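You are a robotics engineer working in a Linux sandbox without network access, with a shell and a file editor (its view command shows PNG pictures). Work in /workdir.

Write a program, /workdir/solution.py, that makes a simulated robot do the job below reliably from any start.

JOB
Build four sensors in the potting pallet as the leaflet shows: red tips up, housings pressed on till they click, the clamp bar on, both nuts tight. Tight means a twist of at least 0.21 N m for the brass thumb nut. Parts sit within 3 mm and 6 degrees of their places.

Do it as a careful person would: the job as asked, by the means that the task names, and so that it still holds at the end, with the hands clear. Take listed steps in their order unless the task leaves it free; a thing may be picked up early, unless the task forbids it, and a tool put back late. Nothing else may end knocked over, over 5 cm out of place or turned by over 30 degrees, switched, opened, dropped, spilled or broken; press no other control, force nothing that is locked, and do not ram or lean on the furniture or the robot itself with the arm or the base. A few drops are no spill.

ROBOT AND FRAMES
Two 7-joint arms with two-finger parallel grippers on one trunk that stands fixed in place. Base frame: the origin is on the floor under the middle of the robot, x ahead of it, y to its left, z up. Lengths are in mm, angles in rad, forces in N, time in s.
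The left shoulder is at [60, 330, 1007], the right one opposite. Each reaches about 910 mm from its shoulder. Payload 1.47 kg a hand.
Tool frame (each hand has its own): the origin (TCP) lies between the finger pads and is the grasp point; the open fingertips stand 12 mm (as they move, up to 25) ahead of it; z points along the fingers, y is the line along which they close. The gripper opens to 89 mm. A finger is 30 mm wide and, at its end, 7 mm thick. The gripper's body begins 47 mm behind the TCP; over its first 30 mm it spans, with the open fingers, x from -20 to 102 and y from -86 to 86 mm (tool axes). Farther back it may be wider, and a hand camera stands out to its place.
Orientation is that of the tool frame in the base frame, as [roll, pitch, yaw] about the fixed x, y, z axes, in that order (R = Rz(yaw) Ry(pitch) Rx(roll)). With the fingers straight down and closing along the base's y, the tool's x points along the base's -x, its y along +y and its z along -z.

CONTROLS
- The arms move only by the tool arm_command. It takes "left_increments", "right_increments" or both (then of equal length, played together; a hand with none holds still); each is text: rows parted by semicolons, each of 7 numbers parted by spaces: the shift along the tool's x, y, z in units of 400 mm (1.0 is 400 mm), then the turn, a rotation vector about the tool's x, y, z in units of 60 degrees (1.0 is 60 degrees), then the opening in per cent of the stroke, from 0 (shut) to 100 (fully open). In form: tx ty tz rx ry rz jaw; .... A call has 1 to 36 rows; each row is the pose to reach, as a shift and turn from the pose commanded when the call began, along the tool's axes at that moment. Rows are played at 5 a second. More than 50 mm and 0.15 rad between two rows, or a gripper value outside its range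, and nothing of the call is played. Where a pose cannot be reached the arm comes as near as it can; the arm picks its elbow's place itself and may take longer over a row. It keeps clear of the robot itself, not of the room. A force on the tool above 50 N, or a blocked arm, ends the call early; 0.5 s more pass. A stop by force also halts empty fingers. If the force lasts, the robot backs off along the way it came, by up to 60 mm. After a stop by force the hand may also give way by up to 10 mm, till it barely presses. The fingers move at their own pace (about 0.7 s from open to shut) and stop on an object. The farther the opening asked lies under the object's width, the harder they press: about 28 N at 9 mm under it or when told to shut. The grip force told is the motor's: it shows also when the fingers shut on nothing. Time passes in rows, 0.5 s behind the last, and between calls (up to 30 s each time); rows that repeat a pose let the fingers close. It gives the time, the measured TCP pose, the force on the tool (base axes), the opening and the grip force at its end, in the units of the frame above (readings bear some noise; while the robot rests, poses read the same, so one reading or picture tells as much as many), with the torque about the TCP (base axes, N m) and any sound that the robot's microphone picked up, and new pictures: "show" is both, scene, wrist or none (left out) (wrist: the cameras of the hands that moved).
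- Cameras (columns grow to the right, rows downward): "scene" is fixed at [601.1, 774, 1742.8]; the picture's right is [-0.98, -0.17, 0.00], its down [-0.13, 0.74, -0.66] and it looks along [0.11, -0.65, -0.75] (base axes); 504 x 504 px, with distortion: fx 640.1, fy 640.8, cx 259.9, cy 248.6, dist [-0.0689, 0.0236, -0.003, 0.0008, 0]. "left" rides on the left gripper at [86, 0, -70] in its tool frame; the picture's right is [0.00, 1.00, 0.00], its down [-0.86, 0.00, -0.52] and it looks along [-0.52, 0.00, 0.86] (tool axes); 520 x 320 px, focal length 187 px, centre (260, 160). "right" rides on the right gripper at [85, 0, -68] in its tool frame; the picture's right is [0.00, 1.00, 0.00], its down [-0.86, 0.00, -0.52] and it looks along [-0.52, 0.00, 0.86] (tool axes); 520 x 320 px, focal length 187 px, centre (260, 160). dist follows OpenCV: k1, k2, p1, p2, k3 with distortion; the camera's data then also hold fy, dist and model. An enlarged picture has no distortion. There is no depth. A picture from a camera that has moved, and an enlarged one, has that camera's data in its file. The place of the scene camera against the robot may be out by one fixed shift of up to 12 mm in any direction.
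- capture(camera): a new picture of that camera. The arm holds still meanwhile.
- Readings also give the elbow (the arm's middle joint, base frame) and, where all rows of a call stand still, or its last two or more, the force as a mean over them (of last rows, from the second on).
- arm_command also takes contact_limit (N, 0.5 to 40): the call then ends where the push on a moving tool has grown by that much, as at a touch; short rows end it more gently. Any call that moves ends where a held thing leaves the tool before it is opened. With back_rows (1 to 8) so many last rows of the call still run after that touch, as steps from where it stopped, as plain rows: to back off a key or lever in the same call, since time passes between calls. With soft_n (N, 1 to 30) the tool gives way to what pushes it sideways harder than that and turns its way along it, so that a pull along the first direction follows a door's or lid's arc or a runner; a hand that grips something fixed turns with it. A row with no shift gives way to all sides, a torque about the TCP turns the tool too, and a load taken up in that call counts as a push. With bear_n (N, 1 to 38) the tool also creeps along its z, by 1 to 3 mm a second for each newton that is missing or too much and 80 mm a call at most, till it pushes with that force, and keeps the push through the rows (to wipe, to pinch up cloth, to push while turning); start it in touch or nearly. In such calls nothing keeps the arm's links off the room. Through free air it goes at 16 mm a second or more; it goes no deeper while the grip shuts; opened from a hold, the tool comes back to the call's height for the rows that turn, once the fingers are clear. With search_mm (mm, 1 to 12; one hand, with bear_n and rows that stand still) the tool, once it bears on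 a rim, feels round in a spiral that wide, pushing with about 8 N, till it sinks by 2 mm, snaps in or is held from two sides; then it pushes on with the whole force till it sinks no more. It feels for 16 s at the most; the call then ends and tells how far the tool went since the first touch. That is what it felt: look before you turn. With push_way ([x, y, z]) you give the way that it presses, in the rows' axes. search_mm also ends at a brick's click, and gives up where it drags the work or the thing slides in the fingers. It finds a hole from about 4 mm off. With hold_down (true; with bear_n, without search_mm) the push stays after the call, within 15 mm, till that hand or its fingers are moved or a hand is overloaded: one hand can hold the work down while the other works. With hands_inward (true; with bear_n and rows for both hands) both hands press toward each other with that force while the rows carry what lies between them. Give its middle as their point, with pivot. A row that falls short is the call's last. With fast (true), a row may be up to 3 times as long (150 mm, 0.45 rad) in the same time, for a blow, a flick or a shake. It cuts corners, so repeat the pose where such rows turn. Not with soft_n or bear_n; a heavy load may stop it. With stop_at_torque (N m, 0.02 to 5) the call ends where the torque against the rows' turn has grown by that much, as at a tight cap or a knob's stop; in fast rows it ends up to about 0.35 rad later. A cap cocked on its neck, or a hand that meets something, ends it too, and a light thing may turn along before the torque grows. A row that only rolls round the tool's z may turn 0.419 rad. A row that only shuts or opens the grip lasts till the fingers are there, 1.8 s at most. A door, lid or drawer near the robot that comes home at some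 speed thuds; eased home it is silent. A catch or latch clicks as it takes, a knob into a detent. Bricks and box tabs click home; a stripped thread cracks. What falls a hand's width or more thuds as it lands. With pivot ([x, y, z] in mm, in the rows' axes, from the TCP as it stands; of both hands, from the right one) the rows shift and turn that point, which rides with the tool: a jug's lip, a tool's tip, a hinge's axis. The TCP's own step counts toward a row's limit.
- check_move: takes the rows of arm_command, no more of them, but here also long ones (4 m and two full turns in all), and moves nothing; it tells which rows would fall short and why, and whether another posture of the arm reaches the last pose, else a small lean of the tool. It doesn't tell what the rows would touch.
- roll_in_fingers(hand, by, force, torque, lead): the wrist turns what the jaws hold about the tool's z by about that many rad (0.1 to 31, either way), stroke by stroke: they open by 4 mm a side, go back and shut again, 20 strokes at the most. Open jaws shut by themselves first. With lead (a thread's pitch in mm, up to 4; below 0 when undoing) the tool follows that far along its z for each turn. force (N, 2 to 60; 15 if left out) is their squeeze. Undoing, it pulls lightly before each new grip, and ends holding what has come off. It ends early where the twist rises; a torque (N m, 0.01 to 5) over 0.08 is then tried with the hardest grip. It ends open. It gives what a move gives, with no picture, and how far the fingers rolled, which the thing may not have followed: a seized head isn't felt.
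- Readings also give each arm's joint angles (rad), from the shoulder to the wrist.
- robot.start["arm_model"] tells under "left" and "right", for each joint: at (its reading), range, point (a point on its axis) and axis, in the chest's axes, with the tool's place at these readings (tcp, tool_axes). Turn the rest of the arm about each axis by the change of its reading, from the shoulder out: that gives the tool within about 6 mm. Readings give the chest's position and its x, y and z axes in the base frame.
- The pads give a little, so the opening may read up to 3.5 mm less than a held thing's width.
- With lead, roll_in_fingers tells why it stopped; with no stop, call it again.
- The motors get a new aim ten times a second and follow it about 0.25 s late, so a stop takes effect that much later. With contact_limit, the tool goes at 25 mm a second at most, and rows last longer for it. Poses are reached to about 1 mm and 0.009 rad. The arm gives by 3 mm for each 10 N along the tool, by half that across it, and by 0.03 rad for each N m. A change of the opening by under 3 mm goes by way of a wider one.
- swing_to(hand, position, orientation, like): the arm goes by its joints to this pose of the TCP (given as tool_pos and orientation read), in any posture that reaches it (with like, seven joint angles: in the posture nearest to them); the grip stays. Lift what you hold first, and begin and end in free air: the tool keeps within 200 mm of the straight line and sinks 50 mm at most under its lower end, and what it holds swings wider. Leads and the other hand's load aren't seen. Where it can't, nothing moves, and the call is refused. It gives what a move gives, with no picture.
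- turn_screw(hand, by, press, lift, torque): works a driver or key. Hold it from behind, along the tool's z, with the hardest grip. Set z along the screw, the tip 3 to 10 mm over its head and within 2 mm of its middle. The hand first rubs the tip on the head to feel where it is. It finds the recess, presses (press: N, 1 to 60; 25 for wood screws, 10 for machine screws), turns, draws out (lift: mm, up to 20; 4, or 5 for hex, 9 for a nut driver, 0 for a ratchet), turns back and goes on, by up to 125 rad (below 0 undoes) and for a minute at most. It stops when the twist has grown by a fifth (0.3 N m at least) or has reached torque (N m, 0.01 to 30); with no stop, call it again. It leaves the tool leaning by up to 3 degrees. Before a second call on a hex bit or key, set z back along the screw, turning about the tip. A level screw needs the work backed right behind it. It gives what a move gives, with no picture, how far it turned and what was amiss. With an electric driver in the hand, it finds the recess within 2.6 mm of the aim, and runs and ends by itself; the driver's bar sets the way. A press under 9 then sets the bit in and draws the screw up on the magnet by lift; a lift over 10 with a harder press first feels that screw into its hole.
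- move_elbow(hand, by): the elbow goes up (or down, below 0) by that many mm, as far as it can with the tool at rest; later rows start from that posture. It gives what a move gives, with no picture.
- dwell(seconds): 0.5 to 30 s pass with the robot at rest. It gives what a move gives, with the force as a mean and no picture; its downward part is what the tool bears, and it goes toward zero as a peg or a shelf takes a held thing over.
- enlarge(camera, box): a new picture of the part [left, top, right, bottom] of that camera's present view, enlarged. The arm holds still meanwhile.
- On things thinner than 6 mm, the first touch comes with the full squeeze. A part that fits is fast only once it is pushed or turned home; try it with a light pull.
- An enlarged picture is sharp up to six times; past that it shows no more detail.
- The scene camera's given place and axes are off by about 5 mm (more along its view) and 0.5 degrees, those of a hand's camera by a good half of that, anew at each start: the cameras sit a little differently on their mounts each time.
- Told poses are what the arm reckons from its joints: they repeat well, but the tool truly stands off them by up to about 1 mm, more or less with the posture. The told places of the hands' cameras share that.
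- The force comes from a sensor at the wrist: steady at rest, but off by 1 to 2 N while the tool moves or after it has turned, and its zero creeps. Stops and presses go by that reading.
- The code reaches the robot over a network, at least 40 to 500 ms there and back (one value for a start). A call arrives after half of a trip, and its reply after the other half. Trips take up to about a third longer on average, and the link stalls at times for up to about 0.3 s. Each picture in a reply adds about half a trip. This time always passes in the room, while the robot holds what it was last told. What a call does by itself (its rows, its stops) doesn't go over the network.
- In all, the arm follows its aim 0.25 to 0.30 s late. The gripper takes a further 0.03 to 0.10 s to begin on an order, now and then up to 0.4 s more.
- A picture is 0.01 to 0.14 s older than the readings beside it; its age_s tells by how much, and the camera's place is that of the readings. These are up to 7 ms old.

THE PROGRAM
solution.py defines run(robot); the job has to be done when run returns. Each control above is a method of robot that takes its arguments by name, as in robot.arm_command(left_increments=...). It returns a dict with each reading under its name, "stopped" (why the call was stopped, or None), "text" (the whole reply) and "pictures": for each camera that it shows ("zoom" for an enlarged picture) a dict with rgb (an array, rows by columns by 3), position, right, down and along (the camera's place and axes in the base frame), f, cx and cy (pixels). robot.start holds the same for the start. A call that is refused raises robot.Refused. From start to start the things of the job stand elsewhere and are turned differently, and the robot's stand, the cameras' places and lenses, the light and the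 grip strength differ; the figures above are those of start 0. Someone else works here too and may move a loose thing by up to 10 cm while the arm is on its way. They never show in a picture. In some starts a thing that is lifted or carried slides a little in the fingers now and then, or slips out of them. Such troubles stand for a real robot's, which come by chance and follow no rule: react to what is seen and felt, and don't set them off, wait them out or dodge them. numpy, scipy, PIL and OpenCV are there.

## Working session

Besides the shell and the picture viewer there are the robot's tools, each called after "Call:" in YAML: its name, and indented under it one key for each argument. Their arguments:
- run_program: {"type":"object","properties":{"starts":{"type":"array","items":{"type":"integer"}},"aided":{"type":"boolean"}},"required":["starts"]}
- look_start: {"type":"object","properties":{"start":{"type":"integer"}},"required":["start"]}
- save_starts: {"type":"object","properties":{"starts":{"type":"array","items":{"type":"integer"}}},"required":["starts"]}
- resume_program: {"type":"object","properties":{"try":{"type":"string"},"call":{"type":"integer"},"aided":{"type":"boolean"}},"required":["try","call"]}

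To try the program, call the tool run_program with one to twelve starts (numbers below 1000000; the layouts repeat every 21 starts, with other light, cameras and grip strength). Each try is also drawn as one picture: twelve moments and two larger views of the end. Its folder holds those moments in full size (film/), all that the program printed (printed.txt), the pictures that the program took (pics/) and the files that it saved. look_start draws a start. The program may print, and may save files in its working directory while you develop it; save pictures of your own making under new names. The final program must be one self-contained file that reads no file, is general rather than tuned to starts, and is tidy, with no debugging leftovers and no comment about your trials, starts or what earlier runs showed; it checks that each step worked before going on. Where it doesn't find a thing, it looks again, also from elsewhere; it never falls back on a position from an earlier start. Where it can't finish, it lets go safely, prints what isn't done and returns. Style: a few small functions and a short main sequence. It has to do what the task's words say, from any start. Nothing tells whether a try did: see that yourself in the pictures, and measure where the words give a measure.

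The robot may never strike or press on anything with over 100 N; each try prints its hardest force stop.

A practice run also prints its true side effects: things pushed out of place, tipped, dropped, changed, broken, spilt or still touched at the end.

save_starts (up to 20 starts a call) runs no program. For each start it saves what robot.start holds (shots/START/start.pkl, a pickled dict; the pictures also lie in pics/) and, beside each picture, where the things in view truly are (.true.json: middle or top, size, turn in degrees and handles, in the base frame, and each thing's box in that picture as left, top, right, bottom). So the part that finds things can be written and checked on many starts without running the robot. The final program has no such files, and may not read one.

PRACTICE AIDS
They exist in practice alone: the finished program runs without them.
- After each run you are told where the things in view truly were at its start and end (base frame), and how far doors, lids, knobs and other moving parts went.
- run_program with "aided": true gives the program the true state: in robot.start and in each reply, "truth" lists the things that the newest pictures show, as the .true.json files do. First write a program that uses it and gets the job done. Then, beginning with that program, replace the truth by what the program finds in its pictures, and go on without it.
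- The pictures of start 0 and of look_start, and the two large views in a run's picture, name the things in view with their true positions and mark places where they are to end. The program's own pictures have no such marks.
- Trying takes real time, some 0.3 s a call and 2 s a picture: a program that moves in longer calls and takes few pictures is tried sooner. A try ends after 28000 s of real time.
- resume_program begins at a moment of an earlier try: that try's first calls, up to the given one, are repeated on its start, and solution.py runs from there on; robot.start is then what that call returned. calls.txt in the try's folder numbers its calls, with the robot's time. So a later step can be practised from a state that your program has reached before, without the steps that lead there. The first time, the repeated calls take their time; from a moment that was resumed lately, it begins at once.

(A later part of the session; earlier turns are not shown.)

```bash
cd /workdir && wc -l main.py && sed -n 1,420p main.py
```

```text
1384 main.py
"""Loads the potting pallet: feet, cores, coils, housings, clamp bar, thumb nuts.

Lengths are in mm in the base frame. The work lies beyond the reach of an upright hand, so the
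hands lean 45 degrees outward. The lower corner of the fingers (the "tip") then grips a part, and
the hand's camera looks straight down on it.
"""
from collections import namedtuple
from contextlib import suppress
from itertools import islice, product

import cv2
import numpy as np
from scipy.optimize import least_squares
from scipy.spatial.transform import Rotation

UP = np.array([0.0, 0.0, 1.0])
rad = np.radians

# The hand, in tool axes.
TIP = np.array([-14.8, 0.0, 24.8])
CAMERA_AT = np.array([86.0, 0.0, -70.0])
CAMERA_AXES = Rotation.from_euler("xyz", [-31.13, 0, 90], degrees=True).as_matrix()
SHOULDER = np.array([60.0, 330.0, 1007.0])
POSTURE = [0.5, 0.0, 1.9, 0.0, 0.2, 0.0]
PARK = np.array([560.0, 330.0, 970.0])
LEAN = rad(45)
STEEP = rad(55)

# The bench and the pallet; places on the pallet count along it, to the left.
BENCH = 740.0
DECK = BENCH + 20
CLEAR = BENCH + 135
NESTS = (66.0, 22.0, -22.0, -66.0)
STUDS = (108.0, -108.0)
MARKS = [(along, across) for along in NESTS for across in (28.0, -28.0)]
MARK_SIZE = np.array([24.0, 9.0])

# rings: circles on the top face; face: radius at which that face shows its colour;
# depth: how far the tip reaches below the top; tray: height that the part stands on;
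# seat: height of its foot when built in; entry: height of its foot where it begins to go in;
# plain: how well its top shows from afar; home: the side on which it is looked for first.
Part = namedtuple("Part", "name width height rings face depth tray seat entry plain home")
FOOT = Part("foot", 26, 20, (5.15, 6.1, 9.7, 10.4), 8.0, 13.0, BENCH + 22, DECK - 6, DECK, 0.42, 285)
CORE = Part("core", 10, 40, (4.25, 5.0), 2.5, 19.0, BENCH + 5, DECK + 2, DECK + 14, 0.55, 285)
COIL = Part("coil", 19, 22, (5.4, 6.1, 9.5), 7.7, 17.0, BENCH + 8, DECK + 14, DECK + 42, 0.65, -285)
HOUSING = Part("housing", 26, 51, (6.3, 7.4, 8.0), 9.5, 30.0, BENCH + 8, DECK + 9, DECK + 42, 0.42, -285)
NUT = Part("nut", 28, 14, (4.1, 13.6), 9.0, 12.0, BENCH, DECK + 63, DECK + 69, 0.65, 0)
UPTURNED_FOOT = FOOT._replace(rings=(12.6,))
# Each stretch of a part's side as (from, to, radius), upward from its middle; the first shows its colour.
SIDES = {FOOT: ((-10, 4, 13), (4, 10, 10.2)), CORE: ((8, 20, 5), (-20, 8, 5)), NUT: ((-3, 7, 13.6), (-7, -3, 8)),
         COIL: ((-4, 4, 9.5), (-8, 8, 9.5), (-11, 11, 9.5)), HOUSING: ((-25.5, 13.5, 13), (13.5, 25.5, 8))}
KINDS = [(FOOT, "grey"), (CORE, "red"), (NUT, "brass")]
KINDS += [(part, colour) for part in (COIL, HOUSING) for colour in ("yellow", "blue")]
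GROUNDS = (BENCH, BENCH + 8, BENCH + 22)
FRONT = (610, 0)
AREAS = ((680, 285), FRONT, (680, -285))
FAR_AREAS = ((830, 150), (830, -150), (660, 540), (660, -540))
PLAY = 6.0
PITCH = 1.25
TIGHT = 0.21

# The clamp bar, and the height of its top when it is on.
BAR_SIZE = np.array([240.0, 30.0])
BAR_THICKNESS = 8.0
BAR_ON = DECK + 55
PINCH_GAP = 7.5
DRAW = 10.0
ROOM = 1.0
STUD_TOP = DECK + 69


class Trouble(Exception):
    """A step could not be done."""


def note(*words):
    pass


def heading(angle):
    return np.array([np.cos(angle), np.sin(angle), 0.0])


def level(point, height):
    return np.array([point[0], point[1], height])


def leaning(azimuth, lean=LEAN):
    """Tool axes for fingers that lean toward the azimuth and close level, the camera on top."""
    z = heading(azimuth) * np.sin(lean) - UP * np.cos(lean)
    y = heading(azimuth - np.pi / 2)
    return np.column_stack([np.cross(y, z), y, z])


def turned(rotvec):
    return Rotation.from_rotvec(rotvec).as_matrix()


class Frame(namedtuple("Frame", "middle azimuth slope", defaults=[0.0])):
    """An oblong thing; the azimuth points across it, away from the robot; it rises to the left."""

    def way(self):
        return heading(self.azimuth + np.pi / 2) + UP * self.slope

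    def at(self, along, across=0.0):
        return self.middle + along * self.way() + across * heading(self.azimuth)

    def raised(self, height, across=0.0):
        return Frame(level(self.at(0.0, across), height), self.azimuth)

    def changed(self, x):
        x = np.pad(x, (0, 5 - len(x)))
        return Frame(self.middle + x[[0, 1, 3]], self.azimuth + x[2] / 100, self.slope + x[4] / 100)


# ---------------------------------------------------------------- seeing

class View:
    """A picture from a hand's camera, placed by the tool's pose and the camera's mount."""

    def __init__(self, picture, tcp, axes, mount):
        self.picture, self.tcp, self.axes = picture, tcp, axes
        self.centre = np.array([picture["cx"], picture["cy"]])
        self.eye = tcp + axes @ (CAMERA_AT + mount[:3])
        self.turn = axes @ CAMERA_AXES @ turned(mount[3:] / 100)

    def pixel(self, points):
        rays = (points - self.eye) @ self.turn
        return self.centre + self.picture["f"] * rays[..., :2] / rays[..., 2:]

    def point(self, pixel, height):
        ray = self.turn @ np.append((pixel - self.centre) / self.picture["f"], 1.0)
        return self.eye + ray * (height - self.eye[2]) / ray[2]

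    def align(self, seen, true):
        """Moves the camera so that a frame seen in one place lies in another."""
        spin = turned(UP * (true.azimuth - seen.azimuth))
        self.eye, self.turn = true.middle + spin @ (self.eye - seen.middle), spin @ self.turn

    def plan(self, frame, half, step):
        """The level patch round a frame as seen from above, and the place of each of its cells."""
        along, across = (np.arange(-round(h / step), round(h / step) + 1) * step for h in half)
        places = frame.at(along[None, :, None], across[:, None, None])
        pixels = (self.pixel(places) - 0.5).astype(np.float32)
        image = cv2.remap(self.picture["rgb"].astype(np.float32), pixels, None, cv2.INTER_LINEAR,
                          borderValue=(np.nan,) * 3)
        return image, places


def tint(image, colour):
    """How strongly each pixel shows a colour: about 0 for grey, 0.3 and more for the colour."""
    red, green, blue = np.moveaxis(np.nan_to_num(image), -1, 0)
    yellow, glare = np.minimum(red - blue, 1.5 * (green - blue)), 3 * np.maximum(red - 200, 0)
    strength = {"yellow": yellow, "brass": yellow + glare, "blue": blue - red,
                "green": 4 * (green - red - np.maximum(blue - green, 0)),
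                "red": red - np.maximum(2 * green - blue, blue)}[colour]
    return strength / (red + green + blue + 20)


def ring_kernel(radii, step, width):
    reach = int((max(radii) + 2 * width) / step) + 1
    y, x = np.mgrid[-reach:reach + 1, -reach:reach + 1] * step
    rings = [np.exp(-0.5 * ((np.hypot(x, y) - radius) / width) ** 2) for radius in radii]
    return sum(ring / ring.sum() for ring in rings) / len(rings), np.arctan2(y, x)


def edge_field(image):
    """The cosine and sine of twice the way across each edge, weighted by how plain the edge is (0 to 1)."""
    smooth = cv2.GaussianBlur(np.log(image + 20), (0, 0), 1.0)
    gy, gx = (np.nan_to_num(g) for g in np.gradient(smooth, axis=(0, 1)))
    cosine, sine = (gx * gx - gy * gy).mean(-1), (2 * gx * gy).mean(-1)
    slope = np.hypot(cosine, sine) ** 0.5 + 1e-6
    return np.array([cosine, sine]) / (slope * (slope + 0.04))


def colour_gate(image, colour, face):
    """1 where a face of this shape shows the colour, 0 where it does not."""
    if colour == "grey":
        shown = np.max([tint(image, other) for other in ("yellow", "blue", "red")], axis=0) < 0.16
    else:
        shown = tint(image, colour) > (0.08 if colour == "red" else 0.16)
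    return np.clip(4 * cv2.filter2D(shown.astype(np.float32), -1, face / face.sum()) - 2.4, 0, 1)


def likeness(view, part, colour, centre, half, step):
    """For each place round a centre, how well the top of this part shows there."""
    margin = round((max(*part.rings, part.face) + 2) / step)
    image, places = view.plan(Frame(centre, 0.0), (half + margin * step,) * 2, step)
    (cosine, sine), (ring, angle) = edge_field(image), ring_kernel(part.rings, step, max(step, 0.2))
    fit = cv2.filter2D(cosine, -1, ring * np.cos(2 * angle)) + cv2.filter2D(sine, -1, ring * np.sin(2 * angle))
    face, _ = ring_kernel([2, part.face], step, 1) if colour == "grey" else ring_kernel([part.face], step, 0.5)
    inner = np.s_[margin:-margin, margin:-margin]
    return (fit * colour_gate(image, colour, face))[inner], places[inner]


def side_likeness(view, part, colour, frame, half, step):
    """For each place round a frame, how well a part shows that lies there with its top toward the azimuth."""
    margin = round(29 / step)
    image, places = view.plan(frame, (half + margin * step,) * 2, step)
    up, out = np.mgrid[-margin:margin + 1, -margin:margin + 1] * step
    low, high, radius = np.transpose(SIDES[part])[..., None, None]
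    between, within = (low < up) & (up < high), abs(out) < radius
    lines = np.exp(-0.5 * (np.array([abs(out) - radius, up - low, up - high]) / step) ** 2)
    sides, ends = (lines[0] * between).max(0), (lines[1:] * within).max((0, 1))
    streaks = (between & within).any(0) * (1 - ends)
    fit = cv2.filter2D(edge_field(image)[0], -1, (sides / sides.sum() + streaks / streaks.sum() - ends / ends.sum()) / 3)
    face = (low[0] + 1 < up) & (up < high[0] - 1) & (abs(out) < radius[0] - 2)
    inner = np.s_[margin:-margin, margin:-margin]
    return (fit * colour_gate(image, colour, face))[inner], places[inner]


def peak(scores, places):
    """The best score and its place, finer than a cell."""
    row, column = np.unravel_index(np.argmax(scores), scores.shape)
    near = np.s_[max(row - 2, 0):row + 3, max(column - 2, 0):column + 3]
    weight = np.clip(scores[near] - 0.85 * scores[row, column], 0, None) + 1e-9
    return scores[row, column], np.tensordot(weight, places[near], 2) / weight.sum()


def shared_peaks(maps, floor):
    """The score and the place of each peak that all these maps show, the highest first."""
    scores, places = np.min([cv2.dilate(scores, np.ones((3, 3))) for scores, _ in maps], axis=0), maps[0][1]
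    while scores.max() > floor:
        score, place = peak(scores, places)
        yield score, place
        scores[np.linalg.norm(places - place, axis=-1) < 9] = 0


def find_clutter(views, centre):
    """Points at the height of a tray over all that is not bare bench."""
    plans = [view.plan(Frame(level(centre, GROUNDS[-1]), 0.0), (200, 200), 3.0) for view in views]
    green = np.fmax.reduce([tint(image, "green") + 0 * image[..., 0] for image, _ in plans])  # nan where unseen
    return plans[0][1][cv2.medianBlur((green < 0.12).astype(np.uint8), 3) > 0]


def find_top(view, part, colour, guess, half, heights):
    """The score and the place of a part's top near a guess, at the best of these heights."""
    _, rough = peak(*likeness(view, part, colour, guess, half, 0.4))
    pixel = view.pixel(rough)
    found = [peak(*likeness(view, part, colour, view.point(pixel, z), 1.5, 0.15)) for z in heights]
    return max(found, key=lambda item: item[0])


def find_pallet(view):
    """The pallet's rough frame from its eight coloured marks, or None."""
    best, frame = 0.08, None
    for azimuth in rad(np.arange(-45, 46, 2.5)):
        image, places = view.plan(Frame(np.array([720.0, 0.0, DECK]), azimuth), (280, 220), 2.0)
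        marked = cv2.blur(np.maximum(tint(image, "yellow"), tint(image, "blue")), (11, 3))
        marked -= np.maximum(np.roll(marked, 5, 0), np.roll(marked, -5, 0))
        votes = np.sort([np.roll(marked, (-int(b / 2), -int(a / 2)), (0, 1)) for a, b in MARKS], axis=0)
        score, place = peak(votes[1:5].mean(0), places)
        if score > best:
            best, frame = score, Frame(place, azimuth)
    return frame


def find_marks(view, pallet):
    """The marks that show whole: {(along, across): (place, colour)}."""
    marks, sizes, step = {}, {}, 0.25
    for mark in MARKS:
        image, places = view.plan(Frame(pallet.at(*mark), pallet.azimuth), (21, 13), step)
        image = cv2.GaussianBlur(np.nan_to_num(image), (0, 0), 1.0)
        middle = tuple(n // 2 for n in image.shape[:2])
        colour = max(("yellow", "blue"), key=lambda c: tint(image, c)[middle])
        if tint(image, colour)[middle] < 0.12:
            continue
        strength = (image[..., 0] - image[..., 2]) * (1 if colour == "yellow" else -1)
        patch = strength > (strength[middle] + np.median(strength)) / 2
        labels = cv2.connectedComponents(patch.astype(np.uint8))[1]
        cells = np.argwhere(labels == labels[middle])
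        size = np.sqrt(12 * np.abs(np.linalg.eigvalsh(np.cov(cells.T * step, bias=True))))[::-1]
        if np.abs(size - MARK_SIZE).max() < 3 and len(cells) * step ** 2 > 0.98 * size.prod():
            marks[mark], sizes[mark] = (places[tuple(cells.T)].mean(0), colour), size
    usual = np.median([*sizes.values(), MARK_SIZE - 0.5], axis=0)
    return {mark: marks[mark] for mark in marks if np.abs(sizes[mark] - usual).max() < 0.7}


def fit_frame(frame, sightings, freedoms):
    """The frame that best puts each (view, spot on it, pixel), and the worst miss.

    With 3 freedoms it stays at its height; with 5 it may also rise and slope."""
    def misses(x):
        places = [frame.changed(x).at(*spot) for _, spot, _ in sightings]
        return np.ravel([(view.point(pixel, place[2]) - place)[:2]
                         for (view, _, pixel), place in zip(sightings, places)])

    fit = least_squares(lambda x: np.append(misses(x), 0.02 * x), np.zeros(freedoms), loss="soft_l1", f_scale=0.2)
    return frame.changed(fit.x), np.abs(misses(fit.x)).max()


def locate_pallet(view, guess):
    """The pallet's exact frame and the colours of its marks, or None."""
    marks = find_marks(view, guess)
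    if len(marks) < 3:
        found = find_pallet(view) or guess
        marks = find_marks(view, found)
        if len({across for _, across in marks}) < 2 and np.linalg.norm(found.middle - guess.middle) > 20:
            return None  # one row of marks alone may be either row
        guess = found
    if len(marks) < 3 or np.ptp([along for along, _ in marks]) < 80:
        return None
    pallet, miss = fit_frame(guess, [(view, mark, view.pixel(marks[mark][0])) for mark in marks], 3)
    note("pallet", len(marks), pallet.middle, np.degrees(pallet.azimuth), miss)
    return (pallet, {mark[0]: colour for mark, (_, colour) in marks.items()}) if miss < 1.0 else None


def find_bar(view):
    """The rough frame of the red bar, or None."""
    for height in (DECK, DECK + 30, BAR_ON + 5):
        image, places = view.plan(Frame(np.array([780.0, 0.0, height]), 0.0), (360, 250), 1.5)
        count, labels = cv2.connectedComponents((tint(image, "red") > 0.22).astype(np.uint8))
        for label in range(1, count):
            middle, size, angle = cv2.minAreaRect(places[labels == label][:, :2].astype(np.float32))
            if np.all(np.abs(sorted(size, reverse=True) - BAR_SIZE) < [25, 15]):
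                azimuth = (angle + (90 if size[0] > size[1] else 0) + 90) % 180 - 90
                return Frame(level(middle, height), rad(azimuth))
    return None


def find_holes(view, bar):
    """What shows through the bar's holes: its middle lies half way down each hole."""
    image, places = view.plan(bar, (150, 40), 0.25)
    red = cv2.GaussianBlur(tint(image, "red"), (0, 0), 1.5) > 0.26
    count, labels, stats, _ = cv2.connectedComponentsWithStats((~red).astype(np.uint8))
    for label in range(1, count):
        if 20 < stats[label, cv2.CC_STAT_AREA] * 0.25 ** 2 < 290:
            place = places[labels == label].mean(0)
            along = min(NESTS + STUDS, key=lambda along: np.linalg.norm(bar.at(along) - place))
            if np.linalg.norm(bar.at(along) - place) < 18:
                yield view, (along, 0.0), view.pixel(place)


def locate_bar(views, guess, freedoms=5):
    """The exact frame of the bar's top, or None."""
    middle = guess._replace(middle=guess.middle - UP * BAR_THICKNESS / 2)
    sightings = [sighting for view in views for sighting in find_holes(view, middle)]
    if len({spot for _, spot, _ in sightings}) < 3:
        return None
    middle, miss = fit_frame(middle, sightings, freedoms)
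    note("bar", len(sightings), middle.middle + UP * 4, np.degrees(middle.azimuth), np.degrees(middle.slope), miss)
    return middle._replace(middle=middle.middle + UP * BAR_THICKNESS / 2) if miss < 2.5 else None


def shows_bar_on(view, pallet):
    """Whether the bar's far edge runs where it does when the bar lies on the housings."""
    image, _ = view.plan(Frame(level(pallet.at(0, 15), BAR_ON), pallet.azimuth), (100, 6), 0.25)
    widths = (tint(image, "red") > 0.26).sum(0) * 0.25 - 6
    note("bar edge", [round(float(np.median(part)), 1) for part in np.array_split(widths, 4)])
    return all(abs(np.median(part) + 1) < 2.5 for part in np.array_split(widths, 4))


# ---------------------------------------------------------------- moving

def gaps_to(points, tip, axes, jaw):
    """How far a hand stays from each of these points; below 0 it strikes it."""
    pad = jaw / 2
    blocks = np.array([[(-15, pad, 7), (15, pad + 7, 25)], [(-15, pad, -28), (15, pad + 12, 7)],
                       [(-12, pad, -47), (12, 58 + pad / 2, -28)], [(-20, 0, -90), (20, 50, -47)],
                       [(-54, 0, -128), (40, 30, -82)], [(-40, 0, -250), (40, 40, -88)],
                       [(20, 0, -100), (102, 30, -55)]])
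    local = (points - tip) @ axes + TIP
    local[:, 1] = np.abs(local[:, 1])
    gaps = np.maximum(blocks[:, :1] - local, local - blocks[:, 1:])
    return (np.linalg.norm(np.maximum(gaps, 0), axis=-1) + np.minimum(gaps.max(-1), 0)).min(0)


def clearance(tip, axes, jaw, points):
    return gaps_to(points, tip, axes, jaw).min(initial=99)


def rim(centre, radius):
    return [centre + radius * heading(angle) for angle in rad(np.arange(0, 360, 15))]


def edges(part, top):
    return rim(top, part.rings[-1]) + rim(top - UP * (12 if part is HOUSING else 6), part.width / 2)


def blend(start, goal, share):
    """The pose that lies a share of the way from one pose to another."""
    turn = Rotation.from_matrix(goal[1] @ start[1].T).as_rotvec()
    return start[0] + (goal[0] - start[0]) * share, turned(turn * share) @ start[1]


def play(tracks, **options):
    """Plays {hand: poses} together; tells whether they ran to their end."""
    hands = list(tracks)
    for first in range(0, len(tracks[hands[0]]), 36):
        batches = {hand: tracks[hand][first:first + 36] for hand in hands}
        rows = {hand.name + "_increments": hand.rows(batches[hand]) for hand in hands}
        reply = hands[0].robot.arm_command(**rows, **options)
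        if not all([hand.follow(batches[hand], reply) for hand in hands]):
            return False
    return True


def shift(hands, ways, step, **options):
    """Shifts hands together, each by its own way."""
    count = int(np.linalg.norm(ways, axis=1).max() / step) + 1
    shares = [*np.arange(1, count + 1) / count, 1.0]
    return play({hand: [(hand.aim + way * share, hand.aim_axes) for share in shares]
                 for hand, way in zip(hands, ways)}, **options)


class Hand:
    """One arm. Poses are the place of the finger tip and the tool's axes."""

    def __init__(self, robot, name):
        self.robot, self.name = robot, name
        self.side = 1 if name == "left" else -1
        self.shoulder = SHOULDER * [1, self.side, 1]
        self.lens = {key: robot.start["pictures"][name][key] for key in ("f", "cx", "cy")}
        self.mount = np.zeros(6)
        self.snapped = self.parked = False
        self.read(robot.start)
        self.aim, self.aim_axes, self.jaw = self.tip, self.axes, 89.0
        self.source = None

    def read(self, reply):
```

```bash
cd /workdir && sed -n 420,900p main.py
```

```text
    def read(self, reply):
        self.tcp = np.array(reply[self.name + "_tool_pos"], float)
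        self.axes = Rotation.from_euler("xyz", reply[self.name + "_orientation"]).as_matrix()
        self.tip = self.tcp + self.axes @ TIP
        self.force = np.array(reply[self.name + "_ft_force"], float)
        self.torque = np.array(reply[self.name + "_wrist_torque"], float)
        self.joints = np.array(reply[self.name + "_joint angles"], float)  # DEV
        self.opening = reply[self.name + "_opening"]
        self.squeeze = reply[self.name + "_finger_force"]  # DEV
        self.parked = False
        self.snapped |= any(line.startswith("heard") and ("snap" in line or "click" in line)
                            for line in reply.get("text", "").splitlines())

    def bearing(self, point):
        return np.arctan2(point[1] - self.shoulder[1], point[0] - self.shoulder[0])

    def reaches(self, tip, axes):
        """Whether the wrist then lies within the stretched arm's length from the shoulder."""
        way = tip - axes @ (TIP + [0, 0, 247]) - self.shoulder
        ahead = way @ axes[:, 2]
        return np.hypot(np.sqrt(way @ way - ahead ** 2) - 76, ahead) < 646.5

    def rows(self, poses):
        lines = []
        for tip, axes in poses:
            way = self.aim_axes.T @ (tip - axes @ TIP - self.aim) + TIP
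            turn = Rotation.from_matrix(self.aim_axes.T @ axes).as_rotvec()
            numbers = [*way / 400, *turn / rad(60), min(self.jaw / 0.89, 100)]
            lines.append(" ".join(f"{n:.6f}" for n in numbers))
        return "; ".join(lines)

    def follow(self, poses, reply):
        """Takes up a reply, keeping track of the commanded pose; tells whether the poses were reached."""
        self.read(reply)
        if reply["stopped"] and "on the row's line" in reply["text"]:
            way = poses[-1][0] - self.aim
            self.aim = self.aim + way * ((self.tip - self.aim) @ way) / max(way @ way, 1e-6)
        elif reply["stopped"]:
            self.aim, self.aim_axes = self.tip, self.axes
        else:
            self.aim, self.aim_axes = poses[-1]
        if np.linalg.norm(self.tip - self.aim) > 3 + np.linalg.norm(self.force):
            note("NOTE fell short", self.name, self.tip - self.aim, self.force, self.joints)
            self.aim, self.aim_axes = self.tip, self.axes
            return False
        return not reply["stopped"]

    def move(self, tip, axes=None, step=30.0, **options):
        """Goes straight to a pose; tells whether it got there."""
        start, goal = (self.aim, self.aim_axes), (tip, self.aim_axes if axes is None else axes)
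        angle = Rotation.from_matrix(goal[1] @ start[1].T).magnitude()
        count = int(max(np.linalg.norm(tip - self.aim) / step, angle / 0.1)) + 1
        return play({self: [blend(start, goal, share) for share in [*np.arange(1, count + 1) / count, 1.0]]}, **options)

    def swing(self, tip, axes):
        """Goes by the joints into a plain posture; from any other posture the hand may sag on the way."""
        try:
            self.read(self.robot.swing_to(hand=self.name, position=(tip - axes @ TIP).tolist(),
                                          orientation=Rotation.from_matrix(axes).as_euler("xyz").tolist(),
                                          like=[self.bearing(tip), *POSTURE]))
            self.aim, self.aim_axes = tip, axes
        except self.robot.Refused:
            note("NOTE refused", self.joints)
            self.move(tip, axes)

    def face(self, axes):
        if np.abs(axes - self.aim_axes).max() > 0.002:
            self.move(self.aim, axes)

    def travel(self, tip, axes):
        """Goes through free air with the arm in one upright plane, which keeps its height, and turns on arrival."""
        self.rise()
        self.face(leaning(self.bearing(self.aim), np.arccos(-self.aim_axes[2, 2])))
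        self.swing(tip, leaning(self.bearing(tip), np.arccos(-axes[2, 2])))
        self.face(axes)

    def set_jaw(self, width):
        self.jaw = width
        play({self: [(self.aim, self.aim_axes)] * 2})

    def holds(self, part):
        return abs(self.opening - part.width + 0.7) < 2.5

    def release(self):
        """Stops pressing, lets go and rises."""
        self.move(level(self.aim, self.tip[2]), step=5)
        self.set_jaw(max(self.jaw, self.opening + PLAY))
        self.rise()

    def rise(self):
        if self.aim[2] < CLEAR - 1:
            self.move(level(self.aim, CLEAR), step=15)

    def park(self):
        if not self.parked:
            self.travel(PARK * [1, self.side, 1], leaning(0.0, rad(30)))
            self.parked = True

    def look(self, point, zoom):
        """An enlarged picture round a point."""
        size = np.array([520, 320])
        pixel = View(self.lens, self.tcp, self.axes, self.mount).pixel(point)
        half = size / zoom / 2
        pixel = np.clip(pixel, half, size - half)
        box = [int(round(n)) for n in (*(pixel - half), *(pixel + half))]
        picture = self.robot.enlarge(camera=self.name, box=box)["pictures"]["zoom"]
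        return View(picture, self.tcp, self.axes, self.mount)

    def look_from(self, point, azimuth, lean, distance, zoom):
        """Goes to where the camera faces a point from a distance, and looks."""
        axes = leaning(azimuth, lean)
        self.travel(point - axes @ (CAMERA_AXES[:, 2] * distance + CAMERA_AT - TIP), axes)
        self.set_jaw(89)
        return self.look(point, zoom)


# ---------------------------------------------------------------- the pallet

def search_pallet(hand):
    for x, y, azimuth in ((700, 20, 20), (730, 70, 0), (660, -50, 35)):
        spot = np.array([x, y * hand.side, DECK])
        pallet = find_pallet(hand.look_from(spot, -rad(azimuth) * hand.side, rad(30), 330, 1.7))
        if pallet:
            return pallet
    raise Trouble("the pallet was not found")


def calibrate(hand):
    """Finds how the camera sits on the hand from views of the pallet's marks; gives the pallet."""
    for _ in range(3):
        pallet, sightings = search_pallet(hand), []
        for azimuth, lean, distance in ((25, 30, 250), (-15, 45, 240), (60, 45, 240), (25, 60, 260), (20, 25, 320)):
            view = hand.look_from(pallet.middle, -rad(azimuth) * hand.side, rad(lean), distance, distance / 115)
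            marks = find_marks(view, find_pallet(view) or pallet)
            if len(marks) >= 4:
                sightings.append((view, {mark: view.pixel(place) for mark, (place, _) in marks.items()}))

        def misses(x):
            frame, out = pallet.changed(x[6:]), [0.15 * x[9:], 0.015 * x[:3], 0.12 * x[3:6]]
            for seen, pixels in sightings:
                view = View(seen.picture, seen.tcp, seen.axes, x[:6])
                off = np.array([view.point(pixels[mark], frame.middle[2]) - frame.at(*mark) for mark in pixels])
                out.append((off - 0.88 * off.mean(0))[:, :2].ravel())  # each pose of the arm has its own error
            return np.concatenate(out)

        fit = least_squares(misses, np.zeros(10), loss="soft_l1", f_scale=0.3)
        note("calibrated", hand.name, [len(s[1]) for s in sightings], fit.x, fit.fun.std())
        if len(sightings) >= 4 and fit.fun.std() < 0.25:
            hand.mount = fit.x[:6]
            hand.park()
            return pallet.changed(fit.x[6:9])
    raise Trouble(f"the {hand.name} camera could not be calibrated")


class Station:
    """The two hands and what is known of the pallet."""

    def __init__(self, robot):
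        self.hands = self.left, self.right = Hand(robot, "left"), Hand(robot, "right")
        self.pallet, self.colours = None, {}
        self.views, self.parts, self.misses, self.built = {}, [], [], []

    def forget(self):
        """Drops what was seen on the bench, so that it is looked at afresh."""
        self.views, self.parts = {}, []

    def missed(self, place):
        return sum(np.linalg.norm((place - miss)[:2]) < 5 for miss in self.misses)

    def park(self):
        for hand in self.hands:
            hand.park()

    def other(self, hand):
        return self.right if hand is self.left else self.left

    def only(self, hand):
        """Gets the other hand out of this one's way."""
        self.other(hand).park()
        hand.rise()
        return hand

    def hand_for(self, point):
        return self.only(self.left if point[1] >= 0 else self.right)

    def is_built_in(self, top):
        return any(np.linalg.norm((self.pallet.at(along) - top)[:2]) < 12 for along in NESTS + STUDS)

    def is_on_pallet(self, place):
        way = place - self.pallet.middle
        return abs(way @ self.pallet.way()) < 130 and abs(way @ heading(self.pallet.azimuth)) < 42

    def see_pallet(self, view):
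        found = locate_pallet(view, self.pallet)
        if not found or any(self.colours.get(along, colour) != colour for along, colour in found[1].items()):
            return False
        self.pallet = found[0]
        self.colours.update(found[1])
        return True

    def track_pallet(self, hand, along, azimuth=None):
        """Looks at the pallet from before a place on it, whatever the hand holds."""
        hand.rise()
        for back, height in ((100, CLEAR), (70, CLEAR), (120, CLEAR + 50), (0, CLEAR + 90)):
            tip = level(self.pallet.at(along / 2, -back), height)
            go = hand.move if np.linalg.norm(tip - hand.aim) < 110 else hand.travel
            go(tip, leaning(hand.bearing(tip) if azimuth is None else azimuth))
            if self.see_pallet(hand.look(self.pallet.middle, 2.4 if height == CLEAR else 1.6)):
                return
        raise Trouble("the pallet's marks could not be seen")

    def uprights(self, without=None):
        """Points on the edges of what stands on the pallet."""
        rims = [rim(level(self.pallet.at(along), z), radius)
                for along in STUDS for z, radius in ((STUD_TOP, 4), (BAR_ON - 4, 6), (BAR_ON - 8, 8))]
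        rims += [edges(part, level(self.pallet.at(along), part.seat + part.height))
                 for part, along in self.built if along != without]
        return np.vstack(rims)

    def outline(self):
        """Points on the pallet's deck and on what stands there."""
        deck = [self.pallet.at(along, across) for along in range(-125, 126, 5) for across in range(-40, 41, 10)]
        return np.vstack([deck, self.uprights()])

    def obstacles(self, item):
        """Points on the pallet and on the loose parts other than this one."""
        others = [other for other in self.parts if np.linalg.norm((other.top - item.top)[:2]) > 12]
        return np.vstack([self.outline()] + [edges(other.part, other.top) for other in others])


# ---------------------------------------------------------------- the clamp bar

def search_bar(station):
    """Finds the bar, and then its height from two views along it."""
    for x, y in ((830, 0), (800, -120), (800, 120), (680, -100), (680, 100)):
        hand = station.hand_for([x, y])
        view = hand.look_from(np.array([x, y, DECK]), -rad(15) * hand.side, rad(42), 300, 1.5)
        station.see_pallet(view)
        rough = find_bar(view)
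        if rough:
            views = [hand.look_from(rough.at(along), hand.bearing(rough.middle), rad(50), 290, 1.7) for along in (-55, 55)]
            bar = locate_bar(views, rough)
            if bar and max(abs(bar.at(along)[2] - DECK) for along in STUDS) < 5.5:  # it lies on its stand
                bar = locate_bar(views, bar.raised(DECK), 3)
            if bar:
                return bar
    raise Trouble("the clamp bar was not found")


# room: how far the hand then stays from the loaded pallet.
Hold = namedtuple("Hold", "room hand tip axes")


def pinch_hold(station, hand, bar):
    """The best pose in which shut fingers slant under the bar's end, or None."""
    end, outward, obstacles, options = bar.at(120 * hand.side), bar.way() * hand.side, station.outline(), []
    for roll, lean in product(rad([10, 15, 20, 25] if end[2] > BENCH + 16 else [0]), rad(np.arange(14, 48))):
        axes = turned(-heading(bar.azimuth) * roll * hand.side) @ leaning(bar.azimuth, lean)
        back = min(3 / np.tan(lean) - 3 * np.tan(lean), 11)
        tip = end + outward * (7 / np.cos(roll) - 8 * np.tan(roll)) - heading(bar.azimuth) * back
        tip[2] = max(end[2] - 16, BENCH + 1.2)
        if all(hand.reaches(tip + outward * gap + UP * z, axes) for gap in (-6, PINCH_GAP) for z in (0, 110)):
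            room = min(clearance(tip + outward * gap, axes, 0, obstacles) for gap in (0, PINCH_GAP))
            merit = min(room, 12) - 20 * abs(roll - rad(15)) - 10 * abs(lean - rad(30))
            options.append((merit, Hold(room, hand, tip, axes)))
    return max(options, key=lambda option: option[0])[1] if options else None


def grip_hold(station, bar):
    """A pose in which one hand leans along the bar and takes it across its width, or None."""
    tip = bar.middle - UP * min(BAR_THICKNESS + 3, bar.middle[2] - BENCH - 1)
    for lean, hand in product(rad([45, 50, 55, 60]), station.hands):
        axes = leaning(bar.azimuth - hand.side * np.pi / 2, lean)
        if all(hand.reaches(tip + heading(hand.bearing(tip)) * 12 + UP * z, axes) for z in (0, 120)):
            return Hold(clearance(tip, axes, BAR_SIZE[1] + 16, station.outline()), hand, tip, axes)
    return None


def hook_hold(station, bar, side):
    """The clearest pose with a finger tip in a hole on one side of the bar."""
    options = []
    for along, hand, lean in product((22 * side, 66 * side), station.hands, rad(np.arange(32, 53))):
        tip = bar.at(along) - UP * BAR_THICKNESS
        axes = leaning(hand.bearing(tip), lean)
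        if hand.reaches(tip, axes):
            room = clearance(tip - heading(bar.azimuth) * DRAW, axes, 0, station.outline())
            options.append(Hold(room, hand, tip, axes))
    if not options:
        raise Trouble("the clamp bar lies out of reach")
    return max(options, key=lambda hold: hold.room)


def draw_bar(bar, hold):
    """Draws the bar a little nearer by a hole."""
    _, hand, tip, axes = hold
    hand.set_jaw(0)
    hand.travel(level(tip, CLEAR), axes)
    hand.move(tip + UP * 20, step=15, contact_limit=8)
    hand.move(tip - UP, step=2, contact_limit=3)
    note("hooked", hand.tip - tip, hand.aim - hand.tip, hand.force)
    hand.move(hand.aim - heading(bar.azimuth) * DRAW, step=2, contact_limit=8)
    note("drawn", hand.tip - tip, hand.force)
    hand.rise()


def draw_pallet(station, hand):
    """Draws the pallet's end a little nearer by its stud, to make room behind it."""
    along = STUDS[0] * hand.side
    station.track_pallet(hand, along, station.pallet.azimuth)
    hand.jaw = 26
    hand.move(level(station.pallet.at(along), CLEAR))
    if hand.move(level(hand.aim, BAR_ON - 16), step=5, contact_limit=6):
        hand.set_jaw(0)
        hand.move(hand.aim - heading(station.pallet.azimuth) * (DRAW + 4), step=2, contact_limit=15)
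        note("pallet drawn", hand.tip - hand.aim, hand.force, hand.opening)
        hand.move(hand.tip)
    hand.release()
    station.track_pallet(hand, along)


def pinch_bar(bar, holds):
    """Takes the bar between the shut fingers of both hands; tells whether they press on it."""
    hands = [hold.hand for hold in holds]
    inward = np.array([-bar.way() * hand.side for hand in hands])
    for (_, hand, tip, axes), way in zip(holds, inward):
        hand.set_jaw(0)
        hand.swing(level(tip - way * PINCH_GAP, CLEAR + 50) - heading(bar.azimuth) * 50, axes)
        hand.move(tip - way * PINCH_GAP + UP * 100)
        seen = locate_bar([hand.look(bar.at(50 * hand.side), 2.2)], bar, 3) or bar  # each arm has its own error
        note("own error", seen.at(120 * hand.side) - bar.at(120 * hand.side))
        hand.move(hand.aim + seen.at(120 * hand.side) - bar.at(120 * hand.side))
    if not shift(hands, [-UP * 100] * 2, 5, contact_limit=5):
        return False
    zeros = np.array([hand.force for hand in hands])
    shift(hands, inward * (PINCH_GAP + 2), 3)
    for _ in range(8):
        pushes = ((zeros - [hand.force for hand in hands]) * inward).sum(1)
        note("pushes", pushes, *[hand.tip - hand.aim for hand in hands])
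        if pushes.min() > 7:
            return True
        shift(hands, inward * 1.5, 1.5)
    return False


def unpinch(station):
    hands = station.hands
    outward = [station.pallet.way() * hand.side * PINCH_GAP for hand in hands]
    shift(hands, [level(hand.tip - hand.aim, 0) + way for hand, way in zip(hands, outward)], 2)
    shift(hands, [UP * max(CLEAR + 50 - hand.aim[2], 0) for hand in hands], 15)


def grip_bar(station, hold):
    """Takes the bar with one hand, while the other goes to watch the pallet; tells whether the hand has it."""
    _, hand, tip, axes = hold
    hand.travel(level(tip, CLEAR), axes)
    hand.set_jaw(BAR_SIZE[1] + 16)
    if not hand.move(tip, step=5, contact_limit=5):
        return False
    hand.set_jaw(0)
    hand.source = tip, axes
    note("bar gripped", hand.opening, hand.joints)
    other = station.other(hand)
    watch = level(station.pallet.at(70 * other.side, -25), BAR_ON)
    other.look_from(watch, other.bearing(watch), rad(45), 260, 1.7)
    return abs(hand.opening - BAR_SIZE[1]) < 3


def carry(hands, start, goal, step=20.0):
    """Moves the hands as one, so that the frame which they hold goes to the goal."""
    turn, way = np.cross(start.way(), goal.way()), goal.middle - start.middle
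    turn *= np.arctan2(np.linalg.norm(turn), start.way() @ goal.way()) / (np.linalg.norm(turn) + 1e-12)
    count = int(max(np.linalg.norm(way) / step, np.linalg.norm(turn) / 0.04)) + 1
    play({hand: [(start.middle + way * share + turned(turn * share) @ (hand.aim - start.middle),
                  turned(turn * share) @ hand.aim_axes) for share in [*np.arange(1, count + 1) / count, 1.0]]
          for hand in hands})
    return goal


def stir(hands, drop, radius, rows):
    """Lowers the hands together while they go round in small circles."""
    shares = np.arange(1, rows + 1) / rows
    ways = [heading(share * rows * np.pi / 3) * radius * np.sin(share * np.pi) - UP * drop * share for share in shares]
    play({hand: [(hand.aim + way, hand.aim_axes) for way in ways + ways[-1:]] for hand in hands})


def thread_bar(station, hands, bar):
    """Brings the held bar down over the studs and the housings, or else back to where it lay."""
    source, high = bar, STUD_TOP + 30
    for back in (50, 35, 65):
        bar = carry(hands, bar, bar.raised(high))
        bar = carry(hands, bar, station.pallet.raised(high, -back))
        views = [hand.look(level(station.pallet.at(40 * hand.side, -28), BAR_ON), 1.7) for hand in station.hands]
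        for view, pallet in [(view, station.pallet) for view in views if station.see_pallet(view)]:
            view.align(pallet, station.pallet)
        seen = locate_bar(views, bar)
        if not seen:
            continue
        bar = carry(hands, seen, station.pallet.raised(high))
        carry(hands, bar, station.pallet.raised(STUD_TOP + 11), 5)
        note("above", *[x for hand in hands for x in (hand.tip - hand.aim, hand.force)])
        stir(hands, 9, 0.8, 18)
        note("stirred", *[x for hand in hands for x in (hand.tip - hand.aim, hand.force)])
        bar = station.pallet.raised(STUD_TOP + 2)
        seen = locate_bar([hand.look(bar.at(50 * hand.side), 2.2) for hand in station.hands], bar)
        if seen and max(seen.at(along)[2] for along in STUDS) < STUD_TOP + 5.5:
            stir(hands, seen.middle[2] - BAR_ON + 1, 0.4, 12)
            note("down", *[x for hand in hands for x in (hand.tip - hand.aim, hand.force)])
            return
    carry(hands, carry(hands, bar, bar.raised(high)), source.raised(high))
    shift(hands, [UP * (source.middle[2] - high)] * len(hands), 4, contact_limit=4)


def bar_is_on(station, hand):
    view = hand.look_from(level(station.pallet.middle, BAR_ON), station.pallet.azimuth, rad(62), 290, 1.9)
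    hand.park()
    return station.see_pallet(view) and shows_bar_on(view, station.pallet)


def fit_bar(station):
    """Puts the bar on with both hands if they reach its ends, else with one, else after drawing it nearer."""
    room = ROOM
    for _ in range(8):
        bar = search_bar(station)
        station.park()
        pinches, grip = [pinch_hold(station, hand, bar) for hand in station.hands], grip_hold(station, bar)
        holds = pinches if all(pinches) else [grip or hook_hold(station, bar, -1 if pinches[0] else 1)]
        for h in holds: note("hold", h.room, h.hand.name, h.tip, np.degrees(Rotation.from_matrix(h.axes).as_euler("xyz")))  # DEV
        tightest = min(holds, key=lambda hold: hold.room)
        if tightest.room < room:
            draw_pallet(station, tightest.hand)
            continue
        if all(pinches):
            if pinch_bar(bar, pinches):
                thread_bar(station, station.hands, bar)
            unpinch(station)
        elif grip:
            if grip_bar(station, grip):
                thread_bar(station, [grip.hand], bar)
            grip.hand.release()
        else:
            draw_bar(bar, holds[0])
            continue
        station.park()
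        if bar_is_on(station, station.left):
            return
        room += 3
    raise Trouble("the clamp bar did not go on")


# ---------------------------------------------------------------- round parts

# top: where the part's top is, or would be if it stood there; way: where its top points.
Loose = namedtuple("Loose", "score part colour top way", defaults=[UP])


def apart(found, distance):
    """The best of these finds at each place, the best first."""
    kept = []
    for item in sorted(found, key=lambda item: -item.score):
        if all(np.linalg.norm((item.top - other.top)[:2]) > distance for other in kept):
            kept.append(item)
    return kept


def standing_parts(views, centre):
    """The parts whose tops all these views agree on."""
    for part, colour in KINDS:
        for ground in sorted({part.tray, *GROUNDS}):
            maps = [likeness(view, part, colour, level(centre, ground + part.height), 200, 0.6) for view in views]
            plain = part.plain if ground == part.tray else part.plain / 0.78
            yield from (Loose(score / plain, part, colour, top) for score, top in shared_peaks(maps, plain / 2))


def fallen_parts(views, part, colour, centre, half, step):
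    """The places where all these views show something like a part on its side or upside down."""
    for ground in (GROUNDS[0], GROUNDS[-1]):
        lying, standing = level(centre, ground + part.width / 2), level(centre, ground + part.height)
        guesses = [(heading(azimuth), side_likeness, part, Frame(lying, azimuth), step)
                   for azimuth in rad(np.arange(0, 360, 10 * step))]
        guesses += [(-UP, likeness, UPTURNED_FOOT, standing, step / 2)] if part is FOOT else []
        for way, match, shape, place, cell in guesses:
```

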